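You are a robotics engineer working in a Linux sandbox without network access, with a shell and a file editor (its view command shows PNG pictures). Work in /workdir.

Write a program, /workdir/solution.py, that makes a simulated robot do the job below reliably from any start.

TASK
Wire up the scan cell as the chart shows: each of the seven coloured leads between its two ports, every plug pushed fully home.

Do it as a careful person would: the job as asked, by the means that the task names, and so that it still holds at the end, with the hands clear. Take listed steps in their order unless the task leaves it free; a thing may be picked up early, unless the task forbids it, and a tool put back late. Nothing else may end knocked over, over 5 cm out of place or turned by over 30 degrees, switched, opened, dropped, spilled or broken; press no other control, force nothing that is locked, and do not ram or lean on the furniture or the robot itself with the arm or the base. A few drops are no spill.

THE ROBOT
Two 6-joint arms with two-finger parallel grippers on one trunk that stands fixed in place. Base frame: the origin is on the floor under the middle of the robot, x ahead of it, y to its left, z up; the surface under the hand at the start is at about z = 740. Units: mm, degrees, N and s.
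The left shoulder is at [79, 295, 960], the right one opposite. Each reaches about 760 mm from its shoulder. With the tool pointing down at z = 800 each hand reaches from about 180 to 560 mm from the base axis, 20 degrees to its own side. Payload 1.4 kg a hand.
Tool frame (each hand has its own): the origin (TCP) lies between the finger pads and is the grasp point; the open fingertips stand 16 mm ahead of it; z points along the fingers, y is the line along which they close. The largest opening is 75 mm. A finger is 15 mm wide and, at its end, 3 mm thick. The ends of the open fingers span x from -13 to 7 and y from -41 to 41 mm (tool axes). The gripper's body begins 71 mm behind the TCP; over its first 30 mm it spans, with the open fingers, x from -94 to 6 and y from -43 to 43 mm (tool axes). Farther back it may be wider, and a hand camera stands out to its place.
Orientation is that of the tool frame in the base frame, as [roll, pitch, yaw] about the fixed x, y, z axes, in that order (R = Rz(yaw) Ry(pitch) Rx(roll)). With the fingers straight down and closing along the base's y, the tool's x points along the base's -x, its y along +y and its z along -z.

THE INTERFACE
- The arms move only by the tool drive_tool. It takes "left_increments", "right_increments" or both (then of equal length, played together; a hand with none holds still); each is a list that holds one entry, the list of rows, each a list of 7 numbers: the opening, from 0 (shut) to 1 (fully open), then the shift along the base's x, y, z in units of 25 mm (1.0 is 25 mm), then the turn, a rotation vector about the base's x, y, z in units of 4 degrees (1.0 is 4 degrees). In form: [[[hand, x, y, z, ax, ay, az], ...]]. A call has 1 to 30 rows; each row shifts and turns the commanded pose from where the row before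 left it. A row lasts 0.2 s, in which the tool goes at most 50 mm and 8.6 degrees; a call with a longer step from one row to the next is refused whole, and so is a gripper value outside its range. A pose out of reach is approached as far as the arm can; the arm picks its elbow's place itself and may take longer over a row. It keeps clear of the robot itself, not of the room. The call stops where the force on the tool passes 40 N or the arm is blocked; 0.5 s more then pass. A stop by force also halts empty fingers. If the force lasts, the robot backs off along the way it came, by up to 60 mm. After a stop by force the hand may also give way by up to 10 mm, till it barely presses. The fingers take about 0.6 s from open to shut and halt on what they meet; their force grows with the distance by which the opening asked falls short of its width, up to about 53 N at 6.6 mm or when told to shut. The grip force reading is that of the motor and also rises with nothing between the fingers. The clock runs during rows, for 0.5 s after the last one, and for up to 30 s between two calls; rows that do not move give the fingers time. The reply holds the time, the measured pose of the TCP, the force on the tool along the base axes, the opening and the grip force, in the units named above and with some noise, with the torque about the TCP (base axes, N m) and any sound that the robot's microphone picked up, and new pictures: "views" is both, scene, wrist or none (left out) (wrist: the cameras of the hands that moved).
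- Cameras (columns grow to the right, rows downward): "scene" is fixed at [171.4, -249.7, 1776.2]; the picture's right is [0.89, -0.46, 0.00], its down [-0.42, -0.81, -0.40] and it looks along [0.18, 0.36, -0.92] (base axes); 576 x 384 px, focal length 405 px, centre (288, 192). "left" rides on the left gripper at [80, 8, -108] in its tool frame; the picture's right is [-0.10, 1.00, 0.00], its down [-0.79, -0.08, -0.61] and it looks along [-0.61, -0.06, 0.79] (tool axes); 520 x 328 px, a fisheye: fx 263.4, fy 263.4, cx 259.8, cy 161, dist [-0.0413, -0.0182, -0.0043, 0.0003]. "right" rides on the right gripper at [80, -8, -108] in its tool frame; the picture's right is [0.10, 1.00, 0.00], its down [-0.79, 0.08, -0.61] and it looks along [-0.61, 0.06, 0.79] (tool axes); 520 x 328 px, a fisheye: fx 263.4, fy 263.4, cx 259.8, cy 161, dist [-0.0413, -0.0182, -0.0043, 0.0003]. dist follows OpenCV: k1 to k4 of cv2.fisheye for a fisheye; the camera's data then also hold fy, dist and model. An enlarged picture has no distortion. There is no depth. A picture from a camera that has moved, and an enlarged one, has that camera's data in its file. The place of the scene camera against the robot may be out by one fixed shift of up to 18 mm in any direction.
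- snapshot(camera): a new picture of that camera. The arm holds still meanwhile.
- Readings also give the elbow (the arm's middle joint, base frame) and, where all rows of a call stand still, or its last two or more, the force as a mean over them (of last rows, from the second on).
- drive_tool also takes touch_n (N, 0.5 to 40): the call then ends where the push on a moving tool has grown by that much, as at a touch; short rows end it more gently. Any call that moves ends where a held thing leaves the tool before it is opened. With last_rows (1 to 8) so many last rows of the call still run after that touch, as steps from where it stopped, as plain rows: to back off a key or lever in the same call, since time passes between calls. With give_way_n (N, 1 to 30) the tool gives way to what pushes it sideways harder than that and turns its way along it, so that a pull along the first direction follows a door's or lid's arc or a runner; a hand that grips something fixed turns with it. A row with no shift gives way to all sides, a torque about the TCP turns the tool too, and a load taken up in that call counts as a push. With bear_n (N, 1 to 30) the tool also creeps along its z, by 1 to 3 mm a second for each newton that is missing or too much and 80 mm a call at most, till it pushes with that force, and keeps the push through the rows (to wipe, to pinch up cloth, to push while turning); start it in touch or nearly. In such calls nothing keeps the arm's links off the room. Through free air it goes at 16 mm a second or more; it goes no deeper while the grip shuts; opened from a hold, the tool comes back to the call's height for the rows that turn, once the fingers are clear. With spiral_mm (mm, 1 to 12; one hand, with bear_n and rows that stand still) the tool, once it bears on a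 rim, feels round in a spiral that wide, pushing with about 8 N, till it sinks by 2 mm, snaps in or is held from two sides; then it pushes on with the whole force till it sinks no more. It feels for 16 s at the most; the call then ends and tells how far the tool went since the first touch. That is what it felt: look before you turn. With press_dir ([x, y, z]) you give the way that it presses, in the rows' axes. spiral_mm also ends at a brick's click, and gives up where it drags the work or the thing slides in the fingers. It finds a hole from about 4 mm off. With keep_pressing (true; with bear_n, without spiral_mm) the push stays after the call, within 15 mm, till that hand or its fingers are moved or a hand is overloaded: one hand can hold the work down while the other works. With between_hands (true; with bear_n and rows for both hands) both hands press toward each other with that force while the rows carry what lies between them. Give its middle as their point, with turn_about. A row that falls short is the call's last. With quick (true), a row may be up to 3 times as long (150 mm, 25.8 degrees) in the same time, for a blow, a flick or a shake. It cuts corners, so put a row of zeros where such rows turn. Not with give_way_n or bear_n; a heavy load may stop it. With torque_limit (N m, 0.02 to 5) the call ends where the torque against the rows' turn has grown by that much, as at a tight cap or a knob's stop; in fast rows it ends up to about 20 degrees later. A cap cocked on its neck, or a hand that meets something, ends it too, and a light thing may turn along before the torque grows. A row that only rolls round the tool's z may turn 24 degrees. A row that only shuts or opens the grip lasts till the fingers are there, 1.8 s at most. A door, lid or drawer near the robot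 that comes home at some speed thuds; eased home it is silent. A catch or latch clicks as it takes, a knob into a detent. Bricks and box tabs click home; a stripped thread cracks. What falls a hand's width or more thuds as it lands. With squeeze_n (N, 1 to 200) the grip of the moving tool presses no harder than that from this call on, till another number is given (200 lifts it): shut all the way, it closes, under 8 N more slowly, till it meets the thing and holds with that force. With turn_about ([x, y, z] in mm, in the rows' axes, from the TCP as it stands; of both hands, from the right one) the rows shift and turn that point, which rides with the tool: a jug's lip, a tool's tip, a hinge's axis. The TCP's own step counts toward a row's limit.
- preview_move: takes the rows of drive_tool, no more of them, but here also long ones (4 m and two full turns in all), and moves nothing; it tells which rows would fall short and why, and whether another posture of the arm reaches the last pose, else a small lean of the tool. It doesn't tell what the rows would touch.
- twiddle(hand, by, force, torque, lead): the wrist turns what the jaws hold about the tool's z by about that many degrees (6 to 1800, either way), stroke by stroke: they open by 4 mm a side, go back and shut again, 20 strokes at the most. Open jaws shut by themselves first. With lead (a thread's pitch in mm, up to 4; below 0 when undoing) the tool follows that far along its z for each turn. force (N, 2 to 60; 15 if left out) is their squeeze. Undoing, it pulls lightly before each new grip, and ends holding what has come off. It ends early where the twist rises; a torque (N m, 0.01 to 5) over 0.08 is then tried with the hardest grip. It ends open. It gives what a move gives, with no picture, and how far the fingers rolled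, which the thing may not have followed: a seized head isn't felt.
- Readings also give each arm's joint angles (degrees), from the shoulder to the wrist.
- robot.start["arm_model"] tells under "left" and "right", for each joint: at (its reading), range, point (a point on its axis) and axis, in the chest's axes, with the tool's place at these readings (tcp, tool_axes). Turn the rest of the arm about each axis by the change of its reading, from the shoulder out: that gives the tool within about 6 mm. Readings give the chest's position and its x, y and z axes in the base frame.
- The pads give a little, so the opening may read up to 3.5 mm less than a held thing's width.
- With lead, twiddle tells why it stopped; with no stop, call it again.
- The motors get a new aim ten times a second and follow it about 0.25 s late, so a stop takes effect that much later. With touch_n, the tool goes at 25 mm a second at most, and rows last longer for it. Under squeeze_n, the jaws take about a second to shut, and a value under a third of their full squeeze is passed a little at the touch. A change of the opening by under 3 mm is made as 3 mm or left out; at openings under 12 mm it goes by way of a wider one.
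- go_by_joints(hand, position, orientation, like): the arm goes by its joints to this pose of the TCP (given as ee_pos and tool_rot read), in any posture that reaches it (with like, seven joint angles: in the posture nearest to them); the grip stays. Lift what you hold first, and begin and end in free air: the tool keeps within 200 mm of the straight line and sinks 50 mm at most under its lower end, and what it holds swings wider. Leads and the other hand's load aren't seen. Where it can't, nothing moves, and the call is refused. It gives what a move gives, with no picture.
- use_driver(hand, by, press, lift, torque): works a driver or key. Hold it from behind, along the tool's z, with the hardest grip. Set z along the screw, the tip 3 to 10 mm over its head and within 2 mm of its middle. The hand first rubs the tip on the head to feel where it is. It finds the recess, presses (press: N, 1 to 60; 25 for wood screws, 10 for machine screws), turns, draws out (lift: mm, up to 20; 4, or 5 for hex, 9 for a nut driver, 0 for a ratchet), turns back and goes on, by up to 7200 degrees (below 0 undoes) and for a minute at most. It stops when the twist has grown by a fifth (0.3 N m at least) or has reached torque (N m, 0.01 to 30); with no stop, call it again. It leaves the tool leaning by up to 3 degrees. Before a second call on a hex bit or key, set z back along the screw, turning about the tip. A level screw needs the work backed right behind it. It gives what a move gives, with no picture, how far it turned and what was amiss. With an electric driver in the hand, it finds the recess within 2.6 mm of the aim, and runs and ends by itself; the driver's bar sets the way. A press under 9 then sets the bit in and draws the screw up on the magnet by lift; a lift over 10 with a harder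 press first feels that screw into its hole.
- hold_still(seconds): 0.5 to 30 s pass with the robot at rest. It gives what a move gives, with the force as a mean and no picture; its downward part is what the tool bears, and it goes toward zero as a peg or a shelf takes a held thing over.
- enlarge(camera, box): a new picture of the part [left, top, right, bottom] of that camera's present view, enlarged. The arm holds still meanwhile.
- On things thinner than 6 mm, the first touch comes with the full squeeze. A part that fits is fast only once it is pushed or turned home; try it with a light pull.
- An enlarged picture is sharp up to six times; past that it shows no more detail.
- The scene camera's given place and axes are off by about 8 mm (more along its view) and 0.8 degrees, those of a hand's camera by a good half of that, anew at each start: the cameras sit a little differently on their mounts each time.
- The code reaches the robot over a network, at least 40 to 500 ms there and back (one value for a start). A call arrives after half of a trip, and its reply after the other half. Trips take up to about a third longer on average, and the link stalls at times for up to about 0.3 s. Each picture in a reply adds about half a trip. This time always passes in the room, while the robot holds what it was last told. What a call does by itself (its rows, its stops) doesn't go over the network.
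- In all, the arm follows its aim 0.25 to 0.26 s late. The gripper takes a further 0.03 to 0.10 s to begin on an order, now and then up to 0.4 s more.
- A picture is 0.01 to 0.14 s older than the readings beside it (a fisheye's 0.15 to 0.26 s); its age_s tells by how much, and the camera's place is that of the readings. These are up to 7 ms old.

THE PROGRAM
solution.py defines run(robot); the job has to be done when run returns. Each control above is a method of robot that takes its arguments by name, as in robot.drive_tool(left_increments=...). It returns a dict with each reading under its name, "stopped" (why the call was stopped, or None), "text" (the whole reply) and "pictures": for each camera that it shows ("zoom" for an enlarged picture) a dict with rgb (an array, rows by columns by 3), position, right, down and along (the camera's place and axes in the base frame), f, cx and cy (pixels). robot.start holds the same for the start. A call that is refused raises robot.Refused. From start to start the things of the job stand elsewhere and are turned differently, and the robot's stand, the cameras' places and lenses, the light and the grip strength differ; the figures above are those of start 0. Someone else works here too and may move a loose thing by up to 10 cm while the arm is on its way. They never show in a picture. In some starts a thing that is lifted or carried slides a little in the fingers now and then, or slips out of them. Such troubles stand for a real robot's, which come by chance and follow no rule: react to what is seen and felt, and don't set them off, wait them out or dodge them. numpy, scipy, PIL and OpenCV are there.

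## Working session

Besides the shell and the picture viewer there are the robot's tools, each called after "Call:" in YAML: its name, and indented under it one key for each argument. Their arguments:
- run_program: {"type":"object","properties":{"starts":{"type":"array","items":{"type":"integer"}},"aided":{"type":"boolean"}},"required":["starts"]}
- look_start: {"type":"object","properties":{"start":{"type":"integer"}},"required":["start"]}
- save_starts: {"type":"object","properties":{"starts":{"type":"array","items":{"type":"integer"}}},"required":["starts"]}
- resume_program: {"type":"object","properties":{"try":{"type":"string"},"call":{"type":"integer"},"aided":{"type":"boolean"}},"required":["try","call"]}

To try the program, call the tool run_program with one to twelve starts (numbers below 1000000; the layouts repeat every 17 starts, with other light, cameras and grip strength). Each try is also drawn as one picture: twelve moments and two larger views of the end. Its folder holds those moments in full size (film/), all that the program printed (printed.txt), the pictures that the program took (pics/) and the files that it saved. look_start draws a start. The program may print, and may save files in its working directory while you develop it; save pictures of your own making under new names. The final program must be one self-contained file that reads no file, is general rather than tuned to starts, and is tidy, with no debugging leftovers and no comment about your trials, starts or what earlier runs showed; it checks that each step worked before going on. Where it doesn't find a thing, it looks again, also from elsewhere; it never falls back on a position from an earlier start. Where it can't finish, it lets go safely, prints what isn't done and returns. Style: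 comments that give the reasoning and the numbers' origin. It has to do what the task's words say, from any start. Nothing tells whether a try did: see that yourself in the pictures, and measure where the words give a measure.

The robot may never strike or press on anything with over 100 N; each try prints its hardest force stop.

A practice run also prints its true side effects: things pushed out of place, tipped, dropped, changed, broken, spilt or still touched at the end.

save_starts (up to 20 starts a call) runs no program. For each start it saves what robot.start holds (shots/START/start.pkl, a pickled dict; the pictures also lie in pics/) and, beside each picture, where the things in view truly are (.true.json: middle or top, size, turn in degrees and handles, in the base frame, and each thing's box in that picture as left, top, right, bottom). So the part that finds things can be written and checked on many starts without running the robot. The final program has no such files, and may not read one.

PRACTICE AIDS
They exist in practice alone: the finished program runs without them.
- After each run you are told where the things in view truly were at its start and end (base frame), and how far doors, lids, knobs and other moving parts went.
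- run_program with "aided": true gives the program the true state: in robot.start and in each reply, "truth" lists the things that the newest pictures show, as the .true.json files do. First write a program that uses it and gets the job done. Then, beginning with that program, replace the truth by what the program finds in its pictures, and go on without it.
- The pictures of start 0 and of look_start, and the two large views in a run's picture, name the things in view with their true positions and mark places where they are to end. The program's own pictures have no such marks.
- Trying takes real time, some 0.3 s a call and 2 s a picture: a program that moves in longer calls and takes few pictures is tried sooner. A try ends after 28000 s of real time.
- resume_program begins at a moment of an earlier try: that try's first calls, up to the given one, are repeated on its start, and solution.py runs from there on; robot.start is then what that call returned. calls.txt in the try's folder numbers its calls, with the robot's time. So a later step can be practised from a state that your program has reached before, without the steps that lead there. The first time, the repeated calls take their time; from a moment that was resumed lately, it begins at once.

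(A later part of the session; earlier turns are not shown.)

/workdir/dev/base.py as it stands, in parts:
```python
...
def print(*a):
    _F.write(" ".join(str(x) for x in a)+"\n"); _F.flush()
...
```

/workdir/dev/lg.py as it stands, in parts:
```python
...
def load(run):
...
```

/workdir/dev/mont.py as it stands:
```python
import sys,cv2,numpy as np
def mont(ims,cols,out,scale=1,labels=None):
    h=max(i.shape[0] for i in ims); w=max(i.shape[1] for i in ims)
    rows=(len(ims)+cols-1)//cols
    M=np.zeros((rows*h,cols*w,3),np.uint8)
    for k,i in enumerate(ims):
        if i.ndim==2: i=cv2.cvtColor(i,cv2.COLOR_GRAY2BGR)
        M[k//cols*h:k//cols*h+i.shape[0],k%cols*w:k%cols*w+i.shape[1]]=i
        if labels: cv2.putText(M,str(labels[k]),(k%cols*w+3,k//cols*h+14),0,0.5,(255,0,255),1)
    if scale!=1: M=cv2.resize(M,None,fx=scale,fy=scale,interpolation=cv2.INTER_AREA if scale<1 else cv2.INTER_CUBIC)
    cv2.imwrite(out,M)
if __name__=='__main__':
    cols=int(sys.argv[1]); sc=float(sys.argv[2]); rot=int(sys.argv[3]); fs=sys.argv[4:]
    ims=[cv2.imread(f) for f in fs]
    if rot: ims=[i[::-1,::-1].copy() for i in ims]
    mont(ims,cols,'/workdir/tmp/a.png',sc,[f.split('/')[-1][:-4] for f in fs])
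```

```bash
cd /workdir; cat dev/brief.sh dev/show.py dev/lg.py; ls runs | tail -20; bash dev/brief.sh 011_start0 200 | head -120
```

```text
#!/bin/bash
# brief log
grep -v "      row\|      plug\|fingers\|SURVEY" /workdir/runs/$1/out.txt | sed "s/SCAN CONTROLLER/C/; s/; the commanded pose is now the measured one//; s/(the readings are from after the stop)//; s/the force on the tool passed its limit/force/; s/  */ /g; s/\[ /[/g; s/'//g; s/stopped in row/stop/" | grep -v "way_in \[-\?0.0 -\?0.0 -\?0.0\] \[-\?0.0 -\?0.0 -\?0.0\]" | cut -c1-${2:-130} | awk '/CHOSE/{printf "\n"} {printf "%s | ",$0}'; echo
# show.py run cols scale n1 n2 ... : pictures by call number (as in out.txt), upright; prefix o = with overlays
from lg import *
from sol import *
from mont import mont
def pictures(L):
    n=0; P={}
    for r in L:
        if r[0] in('start','look','cal','plug','note'):
            if r[0]!='start' and r[1] in P: P[r[1]].setdefault(r[0],[]).append(r[2])
            continue
        n+=1
        if r[2].get('pictures'): P[n]=dict(pic=list(r[2]['pictures'].values())[0])
    return P
def view(p):
    l=p['look'][0]; c=(p.get('cal') or [l])[-1]
    return View(p['pic'],c['camera'],c['mount'],c['width'])
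def overlay(p,up=1):
    v=view(p); im=cv2.resize(np.uint8(255*(p['pic']['rgb'][...,::-1]/255)**0.7),None,fx=up,fy=up,interpolation=cv2.INTER_CUBIC)
    def dots(px,c):
        for u,w in np.round((px+0.5)*up-0.5).astype(int): im[w,u]=c
    if 'cal' in p and not p['cal'][0]['row']:
        v.free[3:-3,3:-3]=1; dots(v.draw(open_fingers_shape,inv(p['cal'][-1]['mount']))[1],(0,255,0))
    elif 'cal' in p: dots(v.draw(row_shape,inv(v.camera))[1],(0,255,0))
    for g in p.get('plug',[]): dots(v.draw(plug_shape,inv(g['camera'])@g['T'])[1],(255,255,0) if g['match']>.6 else (255,0,255))
    return im
if __name__=='__main__':
    P=pictures(load(sys.argv[1])); ims=[]; names=[]
    for a in sys.argv[4:]:
        o=a[0]=='o'; a=a.lstrip('o')
        ns=[n for n in P if int(a.split('-')[0])<=n<=int(a.split('-')[-1])]
        for n in ns:
            p=P[n]; names.append(n)
            ims.append((overlay(p) if o else np.uint8(255*(p['pic']['rgb'][...,::-1]/255)**0.7))[::-1,::-1].copy())
    mont(ims,int(sys.argv[2]),'/workdir/tmp/a.png',float(sys.argv[3]),names)
import pickle,sys,numpy as np
sys.path.insert(0,'/workdir/dev')
np.set_printoptions(precision=2,suppress=True,linewidth=200)
def load(run):
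    import glob
    p=glob.glob('/workdir/runs/%s*/log.pkl'%run) if '_' not in run else ['/workdir/runs/%s/log.pkl'%run]
    f=open(p[0],'rb'); out=[]
    while True:
        try: out.append(pickle.load(f))
        except (EOFError,pickle.UnpicklingError): break
    import os,cv2
    files=sorted(glob.glob(os.path.dirname(p[0])+'/pics/*zoom.png'),key=lambda f:int(os.path.basename(f).split('_')[0])); k=0
    class Lazy(dict):
        def __missing__(s,key):
            if key!='rgb': raise KeyError(key)
            return cv2.imread(s['file'])[...,::-1].copy()
    for r in out:
        if r[0]=='enlarge':
            if k<len(files): r[2]['pictures']['zoom']=Lazy(r[2]['pictures']['zoom'],file=files[k])
            k+=1
    return out
002_start0
003_start0
003_start1
004_start0
005_start0
006_start0
007_start0
008_start0
009_start0
010_start104
010_start106
010_start109
010_start113
011_start0
011_start109
011_start113

16 CHOSE black [-161.7 -245.8 6.5 -0.2 0.1 6.9] (POWER SUPPLY, B) | 16 DIRECT right | 18 way_in [-35.8 -3.7 0.0] [0.0 0.0 0.0] | 20 ! stop 9 (right hand): force at 41 N  | 20 pick False 25.80 | 21 FAILED | 
25 CHOSE red [-76.2 -75.5 6.4 0.6 0.3 17.1] (POWER SUPPLY, A) | 25 DIRECT right | 27 way_in [-34.1 -11.7 0.0] [0.0 0.0 0.0] | 31 pick True 14.80 | 51 depth 5.73 [-13.7 -0.2 1.8] | 52 ! heard: snap | 54 SEATED [1.5 0.7 -0.9 -0.3 -0.1 0.0] | 
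61 CHOSE red [-94.2 -52.6 6.4 0.4 0.5 57.9] (C, POWER) | 61 DIRECT right | 63 way_in [-18.5 -30.9 0.0] [0.0 0.0 0.0] | 67 pick False 25.60 | 68 FAILED | 
72 CHOSE red [-80.4 -35.2 6.4 0.5 0.6 58.8] (C, POWER) | 72 DIRECT right | 74 way_in [-18.0 -31.2 0.0] [0.0 0.0 0.0] | 78 pick True 14.80 | 86 depth 6.18 [-15.0 -4.0 0.8] | 87 ! heard: snap | 89 SEATED [1.0 0.4 -0.3 -1.3 -0.1 0.1] | 
96 CHOSE purple [-162.4 -342.5 6.4 0.7 0.0 -11.9] (C, STAGE) | 96 DIRECT right | 98 way_in [0.0 0.0 0.0] [5.8 27.4 0.0] | 102 pick True 15.00 | 122 depth 3.65 [-16.6 -3.9 1.0] | 124 depth 3.54 [-16.2 -4.5 -1.5] | 125 ! stop 6 (right hand): the arm was blocked | 127 MISSED [2.6 0.1 0.3 -0.5 1.7 0.6] | 147 depth 3.26 [-19.2 -5.3 3.2] | 149 depth 3.37 [-2.8 5.2 2.0] | 150 ! stop 6 (right hand): the arm was blocked | 152 MISSED [1.9 1.5 0.1 -0.8 1.7 1.0] | 164 depth 5.99 [-15.5 -4.7 0.1] | 165 ! heard: snap | 167 SEATED [1.7 0.7 -0.7 -0.3 -0.3 0.7] | 
174 CHOSE purple [-166.6 -371.3 6.4 0.7 -0.2 -76.7] (ROTARY STAGE, USB) | 174 DIRECT right | 176 way_in [0.0 0.0 0.0] [-27.3 -6.4 0.0] | 180 pick True 14.80 | 200 depth 5.91 [-15.0 -2.0 1.9] | 201 ! heard: snap | 203 SEATED [2.4 0.4 -0.9 0.5 -0.4 -0.3] | 
210 CHOSE orange [-81.7 12.5 6.5 -0.0 0.2 0.3] (SIGNAL LAMP, IN) | 210 DIRECT right | 212 way_in [-36.0 0.7 0.0] [0.0 0.0 0.0] | 216 pick True 14.80 | 234 depth 2.80 [-25.6 -5.1 10.9] | 235 ! stop 4 (right hand): force at 40 N  | 236 depth 3.25 [-16.7 -0.3 14.9] | 237 ! stop 5 (right hand): the arm was blocked | 239 MISSED [5.2 -0.4 1.0 -0.6 5.8 0.4] | 256 ! stop 5 (right hand): force at 44 N  | 258 ! stop 6 (right hand): force at 44 N  | 259 depth -4.50 [-23.8 -2.3 10.9] | 261 MISSED [-3.7 6.6 -7.2 -3.3 6.4 4.6] | 262 ! stop 4 (right hand): force at 43 N  | 266 ! stop 2 (right hand): force at 53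 N  | 268 ! stop 3 (right hand): force at 46 N  | 270 ! stop 4 (right hand): force at 45 N  | 272 ! stop 3 (right hand): force at 46 N  | 274 ! stop 4 (right hand): force at 46 N  | 275 Traceback (most recent call last): |  File "solution.py", line 1191, in run |  try: _run(_Rec(robot)) |  ~~~~^^^^^^^^^^^^^ |  File "solution.py", line 1131, in run |  job.work() |  ~~~~~~~~^^ |  File "solution.py", line 1121, in work |  if not self.advance(plug, port): |  ~~~~~~~~~~~~^^^^^^^^^^^^ |  File "solution.py", line 1087, in advance |  done = self.pick(arm, plug, LEAN, 0) and self.insert(arm, plug.colour, port) |  ~~~~~~~~~~~^^^^^^^^^^^^^^^^^^^^^^^^ |  File "solution.py", line 1069, in insert |  if not self.line_up(arm, colour, shift(z=rise) @ touch): |  ~~~~~~~~~~~~^^^^^^^^^^^^^^^^^^^^^^^^^^^^^^^^^^^^ |  File "solution.py", line 1034, in line_up |  plug = self.check_held(arm, colour) if arm.width > 10 else None |  ~~~~~~~~~~~~~~~^^^^^^^^^^^^^ |  File "solution.py", line 1022, in check_held |  plug = max(plug, fit_plug(view, colour, |  ~~~~~~~~^^^^^^^^^^^^^^ |  [expected @ turn(y=pitch) for pitch in (0, -10, 10, -20, 20)], |  ^^^^^^^^^^^^^^^^^^^^^^^^^^^^^^^^^^^^^^^^^^^^^^^^^^^^^^^^^^^^^^ |  (6, 1, 3, 1, 6, 1), 12), key=lambda plug: plug.score) |  ^^^^^^^^^^^^^^^^^^^^^^^ |  File "solution.py", line 1174, in fit_plug |  p=_fp(view,colour,guesses,doubt,*a) |  File "solution.py", line 540, in fit_plug |  starts = view.search(image, plug_shape, seen, reach * scale, int(0.7 * scale + 1))[:3] |  ~~~~~~~~~~~^^^^^^^^^^^^^^^^^^^^^^^^^^^^^^^^^^^^^^^^^^^^^^^^^^^^^^^^^^^^^^ |  File "solution.py", line 459, in search |  drawings = [(T, *self.draw(shape, T)) for T in guesses] |  ~~~~~~~~~^^^^^^^^^^ |  File "solution.py", line 448, in draw |  keep = (sample(self.free, pixels[None])[0] > 0) & (points[:,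 2] > 20) |  ~~~~~~^^^^^^^^^^^^^^^^^^^^^^^^^ |  File "solution.py", line 361, in sample |  return cv2.remap(image, pixels.astype(np.float32), None, cv2.INTER_LINEAR, |  ~~~~~~~~~^^^^^^^^^^^^^^^^^^^^^^^^^^^^^^^^^^^^^^^^^^^^^^^^^^^^^^^^^^ |  borderMode=cv2.BORDER_REPLICATE) |  ^^^^^^^^^^^^^^^^^^^^^^^^^^^^^^^^ | cv2.error: OpenCV(4.12.0) /io/opencv/modules/imgproc/src/imgwarp.cpp:1703: error: (-215:Assertion failed) !_map1.empty() in function remap |  |  | 275 cpu 29.36 | 
```

View /workdir/start0/pics/000_scene.png

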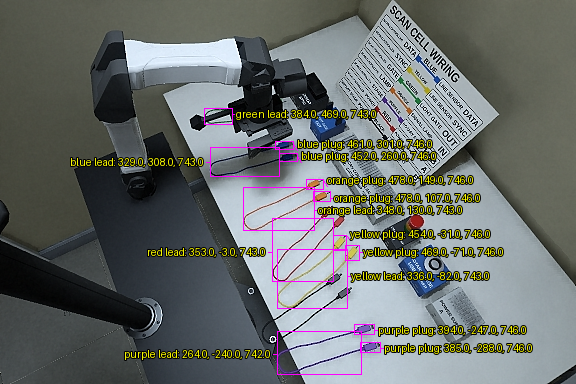

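```bash
cd /workdir; bash dev/brief.sh 011_start113 110 | grep -v "^$" | cut -c1-900 | head -40; ls runs/011_start0; ls runs/011_start0/film
```

```text
16 CHOSE orange [-85.0 26.7 6.5 -0.4 0.3 -21.5] (SIGNAL LAMP, IN) | 16 DIRECT right | 18 way_in [0.0 0.0 0.0] [-11.7 -25.4 0.0] | 22 pick True 14.60 | 42 depth -0.81 [-25.0 -1.7 8.9] | 44 MISSED [4.3 0.4 -4.2 0.5 -19.9 -0.1] | 56 depth 3.15 [-11.9 0.1 8.8] | 57 ! stop 5 (right hand): the arm was blocked | 58 depth 3.26 [-14.9 0.5 15.1] | 59 ! stop 4 (right hand): force at 43 N  | 61 MISSED [1.8 0.1 -3.7 0.7 25.7 0.2] | 69 depth 10.21 [-8.4 0.3 1.6] | 70 ! heard: snap | 72 SEATED [1.8 -0.2 -0.7 0.4 -0.2 -0.4] | 
79 CHOSE orange [-46.5 73.2 6.5 -0.1 -0.0 27.6] (C, LAMP) | 79 DIRECT right | 81 way_in [-31.6 -17.3 0.0] [0.0 0.0 0.0] | 85 pick True 14.80 | 105 depth 6.64 [-20.4 -2.8 6.3] | 107 depth 6.44 [-17.6 -2.4 4.1] | 110 MISSED [6.3 0.8 1.3 -0.2 -21.2 0.0] | 130 depth 12.52 [-14.1 -2.3 2.9] | 131 ! heard: snap | 133 SEATED [1.5 0.1 -4.8 0.4 22.4 -0.6] | 
140 CHOSE green [-57.3 255.4 6.4 -1.1 0.2 2.5] (C, GATE) | 140 DIRECT left | 142 way_in [0.0 0.0 0.0] [1.0 -28.0 0.0] | 146 pick False 25.80 | 147 FAILED | 
151 CHOSE blue [-135.7 56.1 6.5 0.2 0.1 -9.1] (LINE SENSOR, DATA) | 151 DIRECT left | 153 pick False 26.00 | 154 FAILED | 
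158 CHOSE black [-135.9 -261.2 6.4 -1.0 -0.2 32.3] (POWER SUPPLY, B) | 158 DIRECT right | 160 way_in [-30.2 -19.7 0.0] [0.0 0.0 0.0] | 164 pick True 14.60 | 174 depth 8.41 [-12.6 2.3 -1.6] | 175 ! heard: snap | 177 SEATED [2.9 -0.1 -1.4 0.5 0.5 -0.3] | 
184 CHOSE black [-154.9 -223.0 6.4 -0.7 0.1 30.4] (ROTARY STAGE, POWER) | 184 DIRECT right | 186 way_in [-31.0 -18.3 0.0] [0.0 0.0 0.0] | 190 pick True 14.80 | 198 depth 9.07 [-14.3 1.7 -0.8] | 199 ! stop 6 (right hand): the arm was blocked (hand on something outside) | 200 depth 10.86 [-13.6 2.0 -0.4] | 201 ! stop 5 (right hand): the arm was blocked (hand on something outside) | 203 MISSED [10.9 -0.6 -1.6 0.1 0.6 -0.4] | 215 depth 9.44 [-13.7 2.0 0.8] | 217 depth 11.64 [-5.0 -0.6 -0.3] | 218 ! stop 6 (right hand): force at 40 N  | 220 MISSED [11.9 -0.2 -2.3 0.5 -0.3 -0.8] | 228 depth 8.69 [-12.6 2.2 -3.8] | 230 depth 11.52 [-3.3 -0.6 1.2] | 231 ! stop 6 (right hand): the arm was blocked (hand on something outside) | 233 MISSED [11.8 -0.4 -1.9 0.6 0.4 -0.1] | 241 depth 9.72 [-14.3 1.1 -0.1] | 243 depth 11.50 [-9.2 0.6 3.5] | 244 ! stop 6 (right hand): the arm was blocked (hand on somethi
270 CHOSE black [-98.7 -310.6 6.4 -0.9 0.2 8.5] (ROTARY STAGE, POWER) | 270 DIRECT right | 272 pick False 25.70 | 273 FAILED | 
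277 CHOSE black [-98.7 -310.4 6.4 -0.4 0.2 8.7] (ROTARY STAGE, POWER) | 277 DIRECT right | 279 pick False 25.70 | 280 FAILED | 
284 CHOSE purple [-111.6 -337.3 6.4 0.8 0.1 -33.7] (C, STAGE) | 284 DIRECT right | 286 way_in [0.0 0.0 0.0] [-16.1 -22.9 0.0] | 290 pick True 14.60 | 310 depth 5.96 [-18.5 -3.9 7.9] | 311 ! heard: snap | 313 SEATED [-2.8 0.0 -3.3 -0.0 24.0 -0.5] | 
320 CHOSE purple [-87.7 -292.8 6.4 0.5 0.1 -41.7] (ROTARY STAGE, USB) | 320 DIRECT right | 322 way_in [-26.8 24.0 0.0] [0.0 0.0 0.0] | 326 pick True 14.80 | 344 depth 4.55 [-16.1 -0.3 2.2] | 345 ! heard: snap | 347 SEATED [1.2 -0.9 -0.4 -0.3 -0.2 -0.4] | 
354 CHOSE red [-51.7 -136.1 6.5 0.7 0.1 12.1] (POWER SUPPLY, A) | 354 DIRECT right | 356 way_in [-35.2 -7.6 0.0] [0.0 0.0 0.0] | 360 pick True 14.60 | 370 depth 7.02 [-15.7 3.2 2.8] | 372 depth 9.82 [-8.5 -1.5 2.3] | 373 ! stop 5 (right hand): force at 40 N  | 375 MISSED [9.5 -0.2 -0.3 0.2 0.4 -0.6] | 393 depth 7.54 [-17.8 2.0 5.3] | 394 ! stop 5 (right hand): force at 40 N  | 395 depth 9.35 [-11.3 -0.5 8.3] | 396 ! stop 5 (right hand): force at 41 N  | 398 MISSED [9.4 -0.3 -0.4 0.7 0.1 -0.5] | 414 depth 7.24 [-16.1 3.8 2.7] | 416 depth 10.19 [-13.3 2.5 3.2] | 417 ! stop 6 (right hand): the arm was blocked (hand on something outside) | 419 MISSED [9.6 -0.4 -0.4 0.3 0.0 -0.2] | 439 depth 6.91 [-13.8 0.9 2.4] | 440 ! heard: snap | stop 6 (right hand): the arm was blocked (hand on something outside) | 442 SEATED [0.0 -0.2 -0.7 0.6 -0.8 -0.6] | 
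449 CHOSE red [-20.2 -101.5 6.5 0.6 0.1 42.1] (C, POWER) | 449 DIRECT right | 451 way_in [-26.3 -24.6 0.0] [0.0 0.0 0.0] | 455 pick True 15.00 | 471 Traceback (most recent call last): |  File "solution.py", line 1191, in run |  try: _run(_Rec(robot)) |  ~~~~^^^^^^^^^^^^^ |  File "solution.py", line 1131, in run |  job.work() |  ~~~~~~~~^^ |  File "solution.py", line 1121, in work |  if not self.advance(plug, port): |  ~~~~~~~~~~~~^^^^^^^^^^^^ |  File "solution.py", line 1087, in advance |  done = self.pick(arm, plug, LEAN, 0) and self.insert(arm, plug.colour, port) |  ~~~~~~~~~~~^^^^^^^^^^^^^^^^^^^^^^^^ |  File "solution.py", line 1069, in insert |  if not self.line_up(arm, colour, shift(z=rise) @ touch): |  ~~~~~~~~~~~~^^^^^^^^^^^^^^^^^^^^^^^^^^^^^^^^^^^^ |  File "solution.py", line 1034, in line_up |  plug = self.check_held(arm, colour) if arm.width > 10 else None |  ~~~~~~~~~~~~~~~^^^
calls.txt
film
film.png
log.pkl
out.txt
pics
printed.txt
solution.py
00_0s.png
01_18s.png
02_43s.png
03_64s.png
04_89s.png
05_107s.png
06_138s.png
07_164s.png
08_203s.png
09_241s.png
10_302s.png
11_339s.png
```

```bash
cd /workdir/dev; python3 show.py 011_start0 2 1.3 13-16
```

```text
(no output)
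```

View /workdir/tmp/a.png

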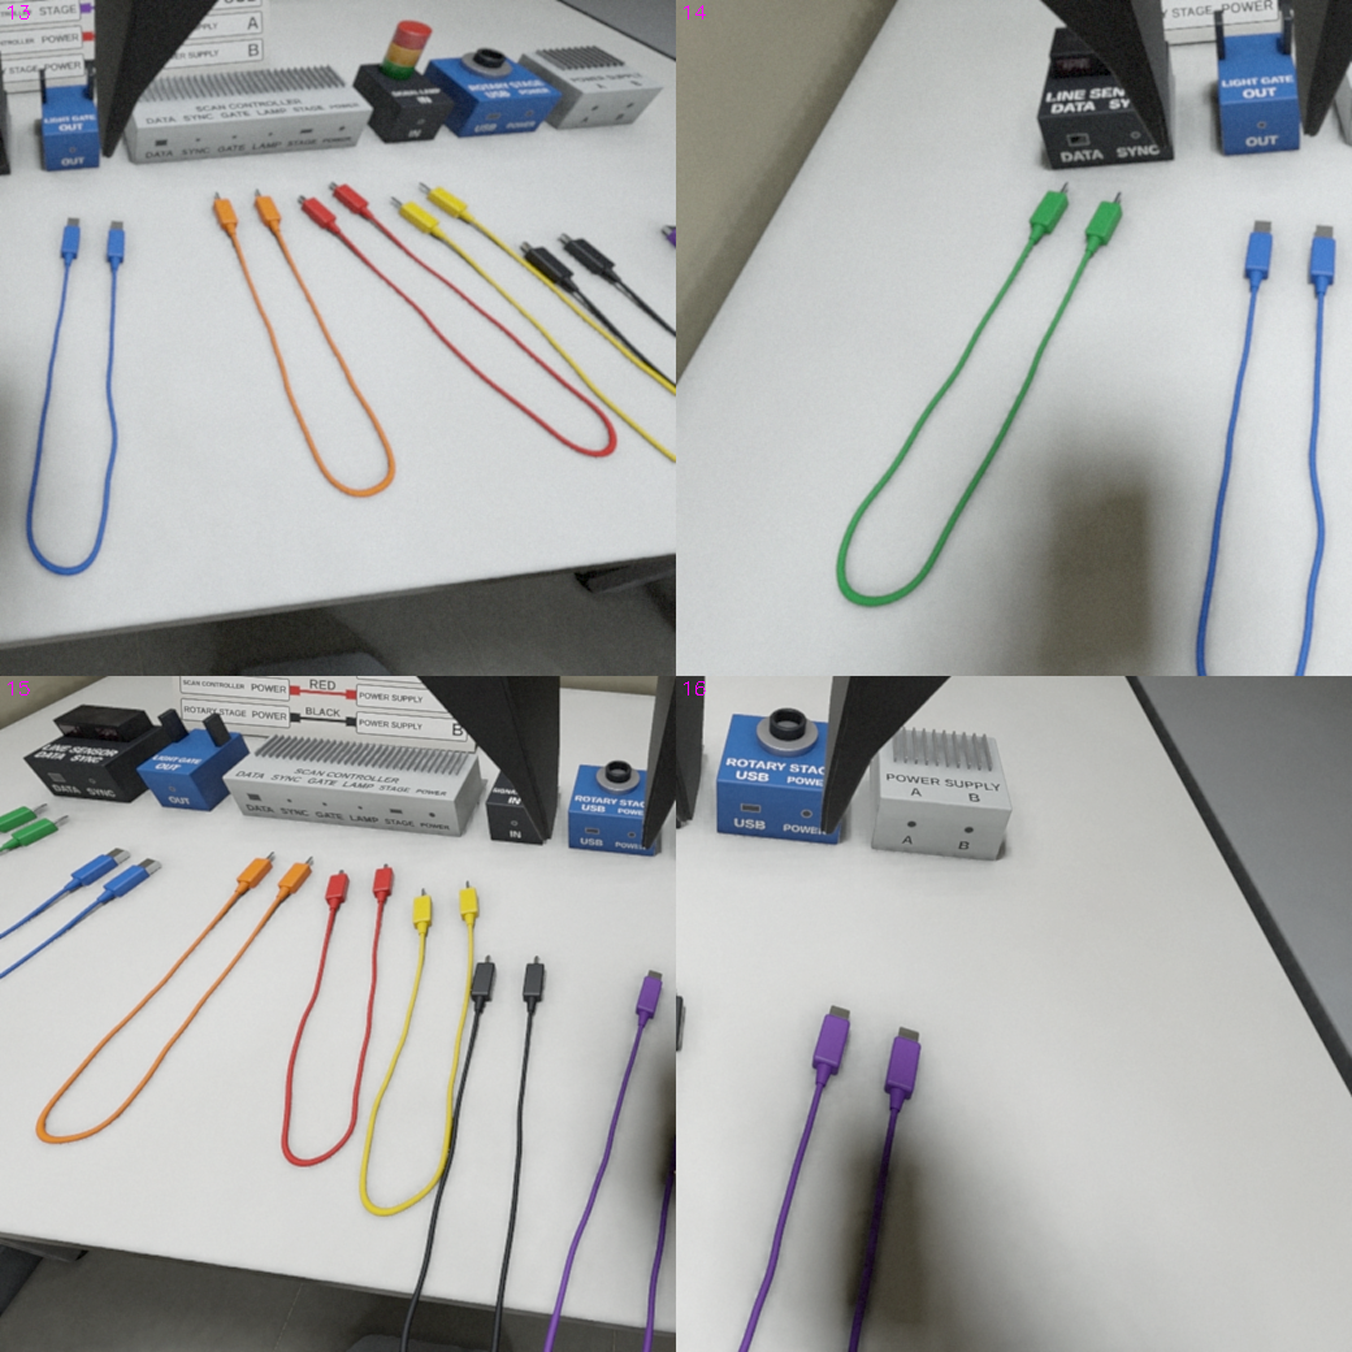

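```bash
cd /workdir/dev; awk '$1>=210 && $1<=262' ../runs/011_start0/out.txt | cut -c1-170 | grep -v SURVEY | head -60; python3 show.py 011_start0 4 0.75 o212 o218 o220 o222 o228 o232 o239 o241
```

```text
210      row right True 0.81 1067 tip moved [-0.0 -0.0  0.0] [-0.0 -0.0  0.0]
210 CHOSE orange [-81.7  12.5   6.5  -0.0   0.2   0.3] ('SIGNAL LAMP', 'IN')
210 DIRECT right
212      row right True 0.78 1090 tip moved [ 0.2 -0.9 -0.8] [-0.2 -0.0 -0.0]
212      plug orange 0.81 [-81.5  12.2   6.3  -0.3   0.7  -1.1] vs guess [ 0.2 -0.3 -0.2 -0.3  0.5 -1.3]
212    way_in [-36.0   0.7   0.0] [0.0 0.0 0.0]
216    pick True 14.80
218      plug orange 0.12 [ -42.5 -196.3   31.1   -0.4   -0.1   -1.4] vs guess [-0.1  0.4 -0.2  0.0  0.1  0.0]
218      plug orange 0.46 [ -34.7 -197.3   35.1   -0.4    5.5   -1.4] vs guess [ 7.8 -0.5  3.8 -0.1  5.6  0.0]
218      row right True 0.90 368 tip moved [-0.5  1.2  0.0] [0.0 0.0 0.2]
220      plug orange 0.49 [ -36.0 -190.2   26.8    0.1    1.3    0.3] vs guess [ 0.1 -0.1  0.0 -0.1  0.1  0.1]
220      plug orange 0.49 [ -35.3 -190.2   26.5    0.1    1.1    0.3] vs guess [ 0.8 -0.1 -0.2 -0.1 -0.1  0.2]
220      row right True 0.91 186 tip moved [ 0.3 -1.1 -1.0] [ 0.1  0.1 -0.3]
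222      plug orange 0.48 [ -35.0 -189.5   28.6    0.1    0.6    0.4] vs guess [ 0.0 -0.1 -0.0 -0.0 -0.1  0.2]
222      plug orange 0.48 [ -34.5 -189.4   28.4    0.1    0.4    0.4] vs guess [ 0.5 -0.0 -0.2 -0.0 -0.4  0.2]
222      row right True 0.92 190 tip moved [ 0.0 -0.5 -0.4] [-0.0  0.0 -0.0]
224      plug orange 0.49 [ -34.6 -189.7   30.3   -0.3    0.2    0.4] vs guess [ 0.0 -0.0 -0.0 -0.1 -0.0  0.2]
224      plug orange 0.49 [ -34.2 -189.7   30.2   -0.3    0.0    0.4] vs guess [ 0.4  0.0 -0.2 -0.1 -0.2  0.2]
224      row right True 0.90 191 tip moved [-0.3  0.2 -0.1] [0.0 0.0 0.1]
226      plug orange 0.48 [ -32.7 -191.7   32.5   -0.9   -0.2    0.2] vs guess [-0.0 -0.1 -0.1 -0.0 -0.3  0.2]
226      plug orange 0.48 [ -32.3 -191.7   32.3   -0.9   -0.5    0.2] vs guess [ 0.4 -0.1 -0.2 -0.0 -0.7  0.2]
226      row right True 0.91 174 tip moved [-0.1  0.8  0.2] [ 0.0 -0.0  0.1]
228      plug orange 0.49 [ -31.7 -192.0   32.6   -0.5   -0.1    0.4] vs guess [ 0.0 -0.0 -0.0  0.1  0.0  0.1]
228      plug orange 0.51 [ -30.8 -192.0   33.5   -0.4    5.6    0.4] vs guess [ 0.9 -0.0  0.9  0.1  5.7  0.2]
228      row right True 0.90 191 tip moved [-0.6  1.0  0.0] [0.0 0.1 0.2]
230      plug orange 0.46 [ -30.9 -191.1   30.9   -0.4    0.8    0.3] vs guess [-0.0  0.0  0.0 -0.1 -0.3  0.2]
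230      plug orange 0.48 [ -31.3 -191.1   30.5   -0.4   -1.6    0.3] vs guess [-0.4  0.0 -0.4 -0.1 -2.7  0.2]
230      row right True 0.90 175 tip moved [-0.1  0.4 -0.2] [0.0 0.0 0.1]
232      plug orange 0.49 [ -31.1 -190.6   31.0   -0.4   -0.9    0.0] vs guess [-0.0 -0.0 -0.1  0.0 -0.3  0.2]
232      plug orange 0.49 [ -31.2 -190.6   30.8   -0.4   -2.0    0.0] vs guess [-0.1 -0.0 -0.3  0.0 -1.3  0.2]
232      row right True 0.91 175 tip moved [-0.2  0.1 -0.1] [-0.0  0.0  0.0]
234    depth 2.80 [-25.6  -5.1  10.9]
235    ! stopped in row 4 (right hand): the force on the tool passed its limit at 40 N (the readings are from after the stop); the commanded pose is now the measured one
236    depth 3.25 [-16.7  -0.3  14.9]
237    ! stopped in row 5 (right hand): the arm was blocked; the commanded pose is now the measured one
239      plug orange 0.51 [ -24.4 -191.3   31.4   -0.6    2.3    0.1] vs guess [ 0.1 -0.2  0.3  0.0 -0.4  0.1]
239      plug orange 0.56 [ -23.2 -191.3   31.8   -0.6    5.8    0.3] vs guess [ 1.2 -0.2  0.8  0.1  3.1  0.3]
239      row right True 0.87 165 tip moved [-0.6  0.9  0.8] [0.0 0.0 0.1]
239    MISSED [ 5.2 -0.4  1.0 -0.6  5.8  0.4]
241      plug orange 0.50 [ -25.8 -188.4   30.6    0.9   -2.0    0.5] vs guess [-0.5  0.2 -1.9 -0.1  0.5  0.1]
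241      plug orange 0.55 [ -25.8 -188.6   31.6    0.9    2.7    0.6] vs guess [-0.4  0.0 -1.0 -0.0  5.3  0.3]
241      row right True 0.85 173 tip moved [ 0.8 -1.8 -0.1] [-0.1 -0.0 -0.3]
243      plug orange 0.56 [ -26.4 -189.0   31.3    0.1   -0.9    0.1] vs guess [-0.2  0.1 -1.3  0.0  0.4  0.0]
243      plug orange 0.55 [ -27.0 -189.0   31.4    0.1   -0.8    0.1] vs guess [-0.8  0.1 -1.2  0.0  0.5  0.0]
243      row right True 0.81 179 tip moved [ 0.6 -1.2 -0.5] [-0.1  0.0 -0.2]
245      plug orange 0.54 [ -26.5 -189.4   31.5    0.6   -2.0    0.1] vs guess [-0.2  0.0 -0.8  0.0 -0.2  0.1]
245      plug orange 0.54 [ -26.6 -189.4   31.5    0.6   -2.1    0.1] vs guess [-0.3  0.0 -0.8  0.0 -0.2  0.1]
245      row right True 0.74 181 tip moved [ 0.2 -0.7 -0.6] [-0.1  0.1 -0.1]
247      plug orange 0.59 [ -33.8 -188.9   30.8    0.1   -0.1   -0.2] vs guess [-0.0  0.1 -0.4 -0.0  0.1  0.2]
247      plug orange 0.59 [ -33.5 -188.9   30.7    0.1   -0.2   -0.2] vs guess [ 0.2  0.1 -0.5 -0.0  0.0  0.1]
247      row right True 0.80 196 tip moved [0.8 0.0 0.5] [-0.0 -0.1 -0.0]
249      plug orange 0.58 [ -32.5 -187.9   31.2    0.6    0.3    0.0] vs guess [-0.0  0.0 -0.0  0.1  0.1 -0.1]
249      plug orange 0.59 [ -32.8 -187.9   31.2    0.6    0.3    0.0] vs guess [-0.2 -0.0  0.0  0.1  0.2 -0.1]
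249      row right True 0.82 200 tip moved [-0.9  1.9 -0.1] [0.1 0.1 0.4]
251      plug orange 0.59 [ -34.8 -189.6   28.8    0.4    0.4    0.3] vs guess [ 0.0 -0.1 -0.1 -0.0 -0.3  0.1]
251      plug orange 0.58 [ -34.3 -189.6   28.7    0.4    0.2    0.2] vs guess [ 0.5 -0.0 -0.2 -0.0 -0.4  0.1]
251      row right True 0.82 205 tip moved [-0.2  1.3  0.3] [ 0.1 -0.0  0.2]
253      plug orange 0.59 [ -33.6 -187.4   30.9    0.3    0.6    0.6] vs guess [ 0.1 -0.0  0.0 -0.0  0.1  0.1]
253      plug orange 0.59 [ -33.1 -187.4   30.8    0.3    0.5    0.6] vs guess [ 0.5  0.0 -0.0 -0.0  0.0  0.1]
253      row right True 0.82 199 tip moved [0.1 0.1 0.3] [ 0.0 -0.0  0.0]
```

View /workdir/tmp/a.png

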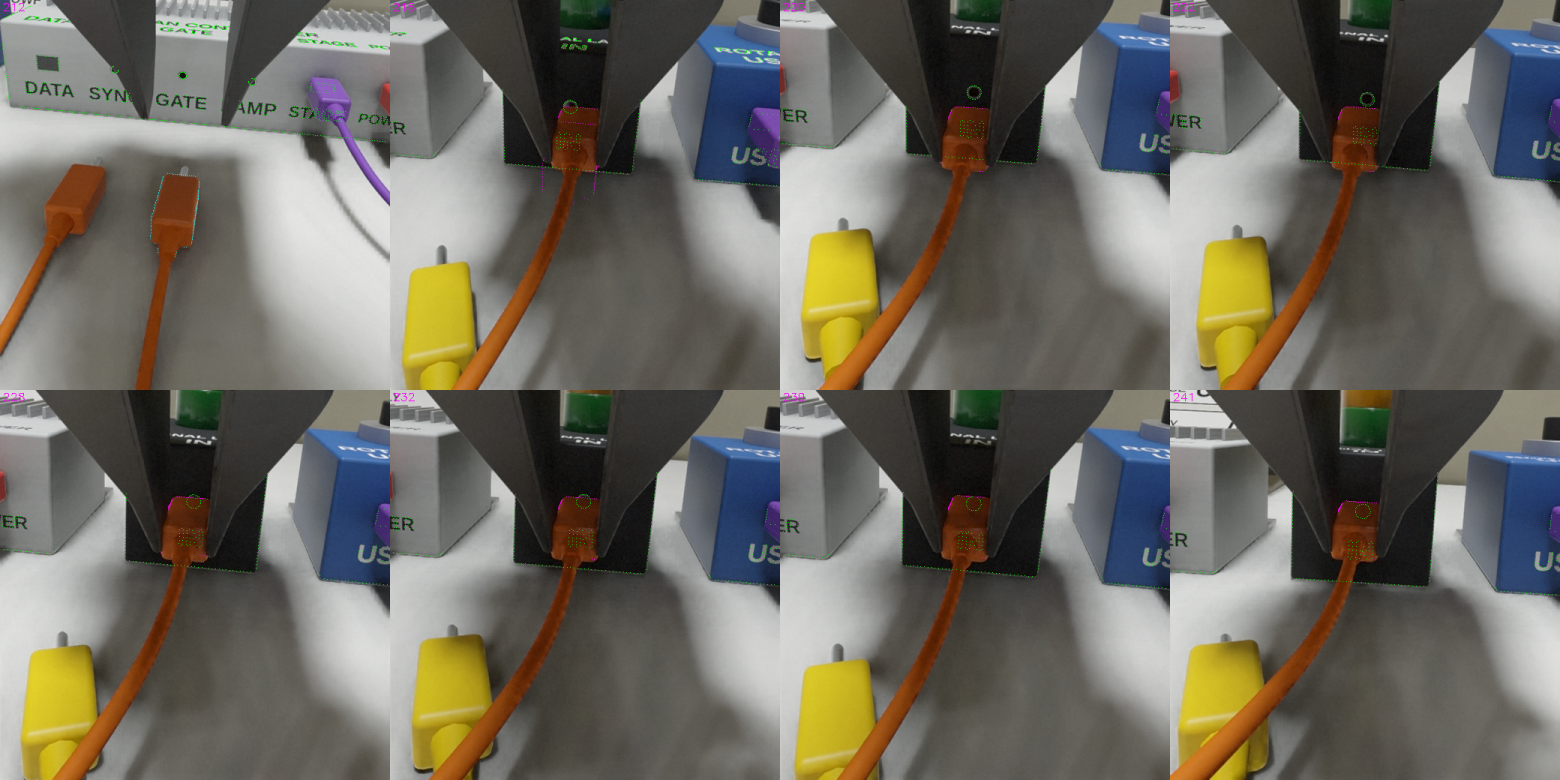

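```bash
cd /workdir/dev; python3 show.py 011_start113 4 0.75 186 192 203 220 356 362 375 442; cat > t1.py <<'E'
from lg import *
from sol import *
L=load(sys.argv[1]); n=0
for r in L:
    if r[0] in('start','look','cal','plug','note'): continue
    n+=1
    if int(sys.argv[2])<=n<=int(sys.argv[3]) and r[0]=='drive_tool':
        s='left' if 'left_increments' in r[1] else 'right'; rows=np.array(r[1][s+'_increments'][0]); R=r[2]
        print(n,len(rows),(rows.sum(0)[1:]*(25,25,25,4,4,4)).round(1),R['time_s'],R[s+'_ee_pos'],R[s+'_tool_rot'],R[s+'_contact_force'],R[s+'_gripper_width'],R[s+'_grip_force'])
E
python3 t1.py 011_start113 186 202;  python3 t1.py 011_start113 356 374; python3 t1.py 011_start0 212 217
```

```text
187 8 [-23.1 -11.8 -33.1   0.2   0.3   1.1] 217.3 [366.6, -298.4, 768.5] [179.8, 29.1, -150.1] [0.1, 0.2, 1.5] 25.7 0.1
188 11 [ 33.7  18.6 -11.5  -0.   -0.3   0. ] 220.1 [406.2, -277.5, 757.3] [-179.5, 30.7, -148.4] [-2.6, -1.6, 1.0] 25.7 0.0
189 2 [0. 0. 0. 0. 0. 0.] 221.2 [405.8, -278.0, 757.3] [-179.6, 30.6, -148.6] [-1.6, 0.4, 0.3] 14.8 60.0
190 6 [-30.2 -17.7  65.    0.   -0.   -0. ] 223.0 [376.5, -298.2, 821.3] [-179.0, 30.6, -149.2] [0.7, 1.0, -3.4] 14.8 60.3
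191 11 [149.3 -73.  -38.2  -0.2  -0.2 -31.5] 225.8 [520.9, -369.5, 785.9] [-179.6, 29.9, 180.0] [-3.9, -0.1, 1.2] 14.8 60.1
193 3 [ 4.2  0.1 -1.  -0.2 -0.1  0.1] 227.2 [525.8, -369.8, 784.0] [-179.5, 30.1, -180.0] [-3.5, -0.3, 0.9] 14.8 60.4
195 3 [ 2.4  0.4  0.7 -0.3 -0.1  0.6] 228.6 [528.2, -368.5, 785.0] [-179.4, 30.3, -179.8] [-2.2, 0.1, 0.4] 14.8 60.1
197 4 [ 6.7 -1.  -0.1 -0.3 -0.6  0.8] 230.1 [536.1, -370.1, 785.5] [-179.1, 31.0, -179.4] [-3.8, 0.4, 0.7] 14.8 59.8
198 6 [ 47.3  -2.5  23.   -0.8 -10.1   0.7] 231.9 [543.8, -369.6, 785.3] [-179.0, 31.1, -179.1] [-14.3, 1.7, -0.8] 14.8 59.9
199 7 [-19.7   1.2 -13.    0.4   5.1  -0.4] 233.5 [544.1, -369.4, 784.7] [-179.0, 30.9, -179.3] [-3.0, 0.7, 2.9] 14.8 59.5
200 5 [35.9 -4.  20.7 -1.  -9.5  1.2] 235.1 [545.5, -370.7, 785.3] [-179.0, 31.3, -179.2] [-13.6, 2.0, -0.4] 14.8 60.1
201 10 [-19.6   1.1 -11.6   0.4   5.   -0.4] 236.6 [545.3, -369.5, 785.7] [-179.1, 31.5, -179.2] [-4.8, 1.3, -1.3] 14.8 60.1
202 3 [-5.4 -1.4 -1.7 -0.3  1.2  0.3] 237.8 [542.9, -370.4, 784.2] [-179.1, 30.7, -179.3] [-0.8, -0.1, -2.7] 14.6 59.8
357 8 [-27.8  -3.9 -34.4  -0.7   0.8  -0.7] 411.8 [464.6, -198.7, 771.2] [-179.4, 29.0, -168.1] [-1.0, -0.9, 2.5] 25.8 0.1
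358 12 [ 37.4   7.5 -13.9   0.3  -0.5  -0.1] 414.8 [506.7, -188.9, 757.9] [-179.5, 31.0, -168.3] [-3.7, -2.4, 1.2] 25.8 0.0
359 2 [0. 0. 0. 0. 0. 0.] 415.9 [507.2, -189.8, 758.0] [-179.5, 30.9, -168.5] [-3.3, -0.1, 0.1] 14.6 59.9
360 6 [-34.2  -7.3  65.   -0.    0.    0. ] 417.7 [473.1, -196.5, 819.3] [-179.7, 30.9, -168.5] [0.9, 0.2, -1.6] 14.6 60.4
361 16 [  52.8 -250.2  -35.8    0.4   -0.   -11.2] 421.6 [520.9, -447.5, 786.5] [179.9, 29.9, 179.6] [-2.3, 1.4, 0.6] 14.6 59.8
363 3 [ 4.6  0.5 -1.5 -0.3  0.2  0.2] 423.0 [526.4, -446.4, 785.0] [180.0, 30.2, 179.9] [-4.6, 1.8, 0.4] 14.6 59.7
365 3 [ 2.4 -0.8 -0.5 -0.2  0.6 -0. ] 424.4 [531.3, -447.0, 785.7] [-179.7, 29.9, -179.8] [-3.5, 1.5, 1.1] 14.6 59.6
367 3 [-1.2 -0.6 -1.1 -0.1  0.5 -0.1] 425.8 [529.9, -447.7, 784.2] [-179.7, 29.3, -179.9] [-1.7, 0.6, 1.0] 14.6 59.5
369 3 [ 5.6 -0.2  0.4 -0.1 -0.1  0. ] 427.2 [534.8, -447.8, 784.3] [-179.7, 29.2, -179.8] [-5.0, 2.0, 1.4] 14.6 60.0
370 6 [47.1 -5.3 21.  -1.6 -9.9  1.4] 429.0 [542.7, -447.5, 785.7] [-179.8, 29.1, -179.6] [-15.7, 3.2, 2.8] 14.6 59.7
371 7 [-19.4   2.4 -11.9   0.8   4.9  -0.7] 430.9 [544.1, -447.4, 785.1] [-179.8, 29.5, 180.0] [-1.9, -1.0, 5.4] 14.6 60.1
372 2 [19.7 -2.5 10.8 -0.8 -4.9  0.7] 432.0 [545.3, -447.0, 785.7] [-179.6, 29.9, -179.9] [-8.5, -1.5, 2.3] 14.6 59.7
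373 10 [-19.9   2.5 -10.8   0.8   5.   -0.7] 433.5 [543.8, -447.0, 785.6] [180.0, 29.2, 179.6] [-2.8, 0.9, -0.6] 14.6 59.9
374 4 [-5.7 -2.4 -4.4 -1.   1.1 -0.1] 434.9 [542.4, -447.8, 784.2] [-179.7, 28.9, 179.7] [0.3, 0.2, 5.2] 14.6 59.9
213 9 [-33.3   2.5 -33.9   0.6   1.   -0.9] 273.0 [427.1, 112.5, 778.0] [176.5, 30.1, 176.4] [0.2, -0.4, 1.5] 25.8 0.0
214 11 [ 39.    2.8 -14.1  -0.1  -0.1   0.4] 275.8 [471.1, 117.4, 765.0] [175.6, 31.6, 175.4] [-4.8, -5.5, 0.4] 25.8 0.1
215 2 [0. 0. 0. 0. 0. 0.] 277.1 [471.3, 117.3, 765.2] [175.5, 31.7, 175.3] [3.2, 5.0, 3.5] 14.8 53.0
216 6 [-35.   -0.2  65.    0.    0.    0. ] 279.0 [435.4, 118.0, 823.2] [175.9, 31.1, 176.7] [-0.7, 0.4, -2.2] 14.8 52.8
217 14 [  87.4 -210.2  -37.2   -0.9   -1.8    0.3] 282.4 [513.2, -97.2, 788.3] [177.7, 31.5, 177.1] [-6.0, -2.2, 1.9] 14.8 53.0
```

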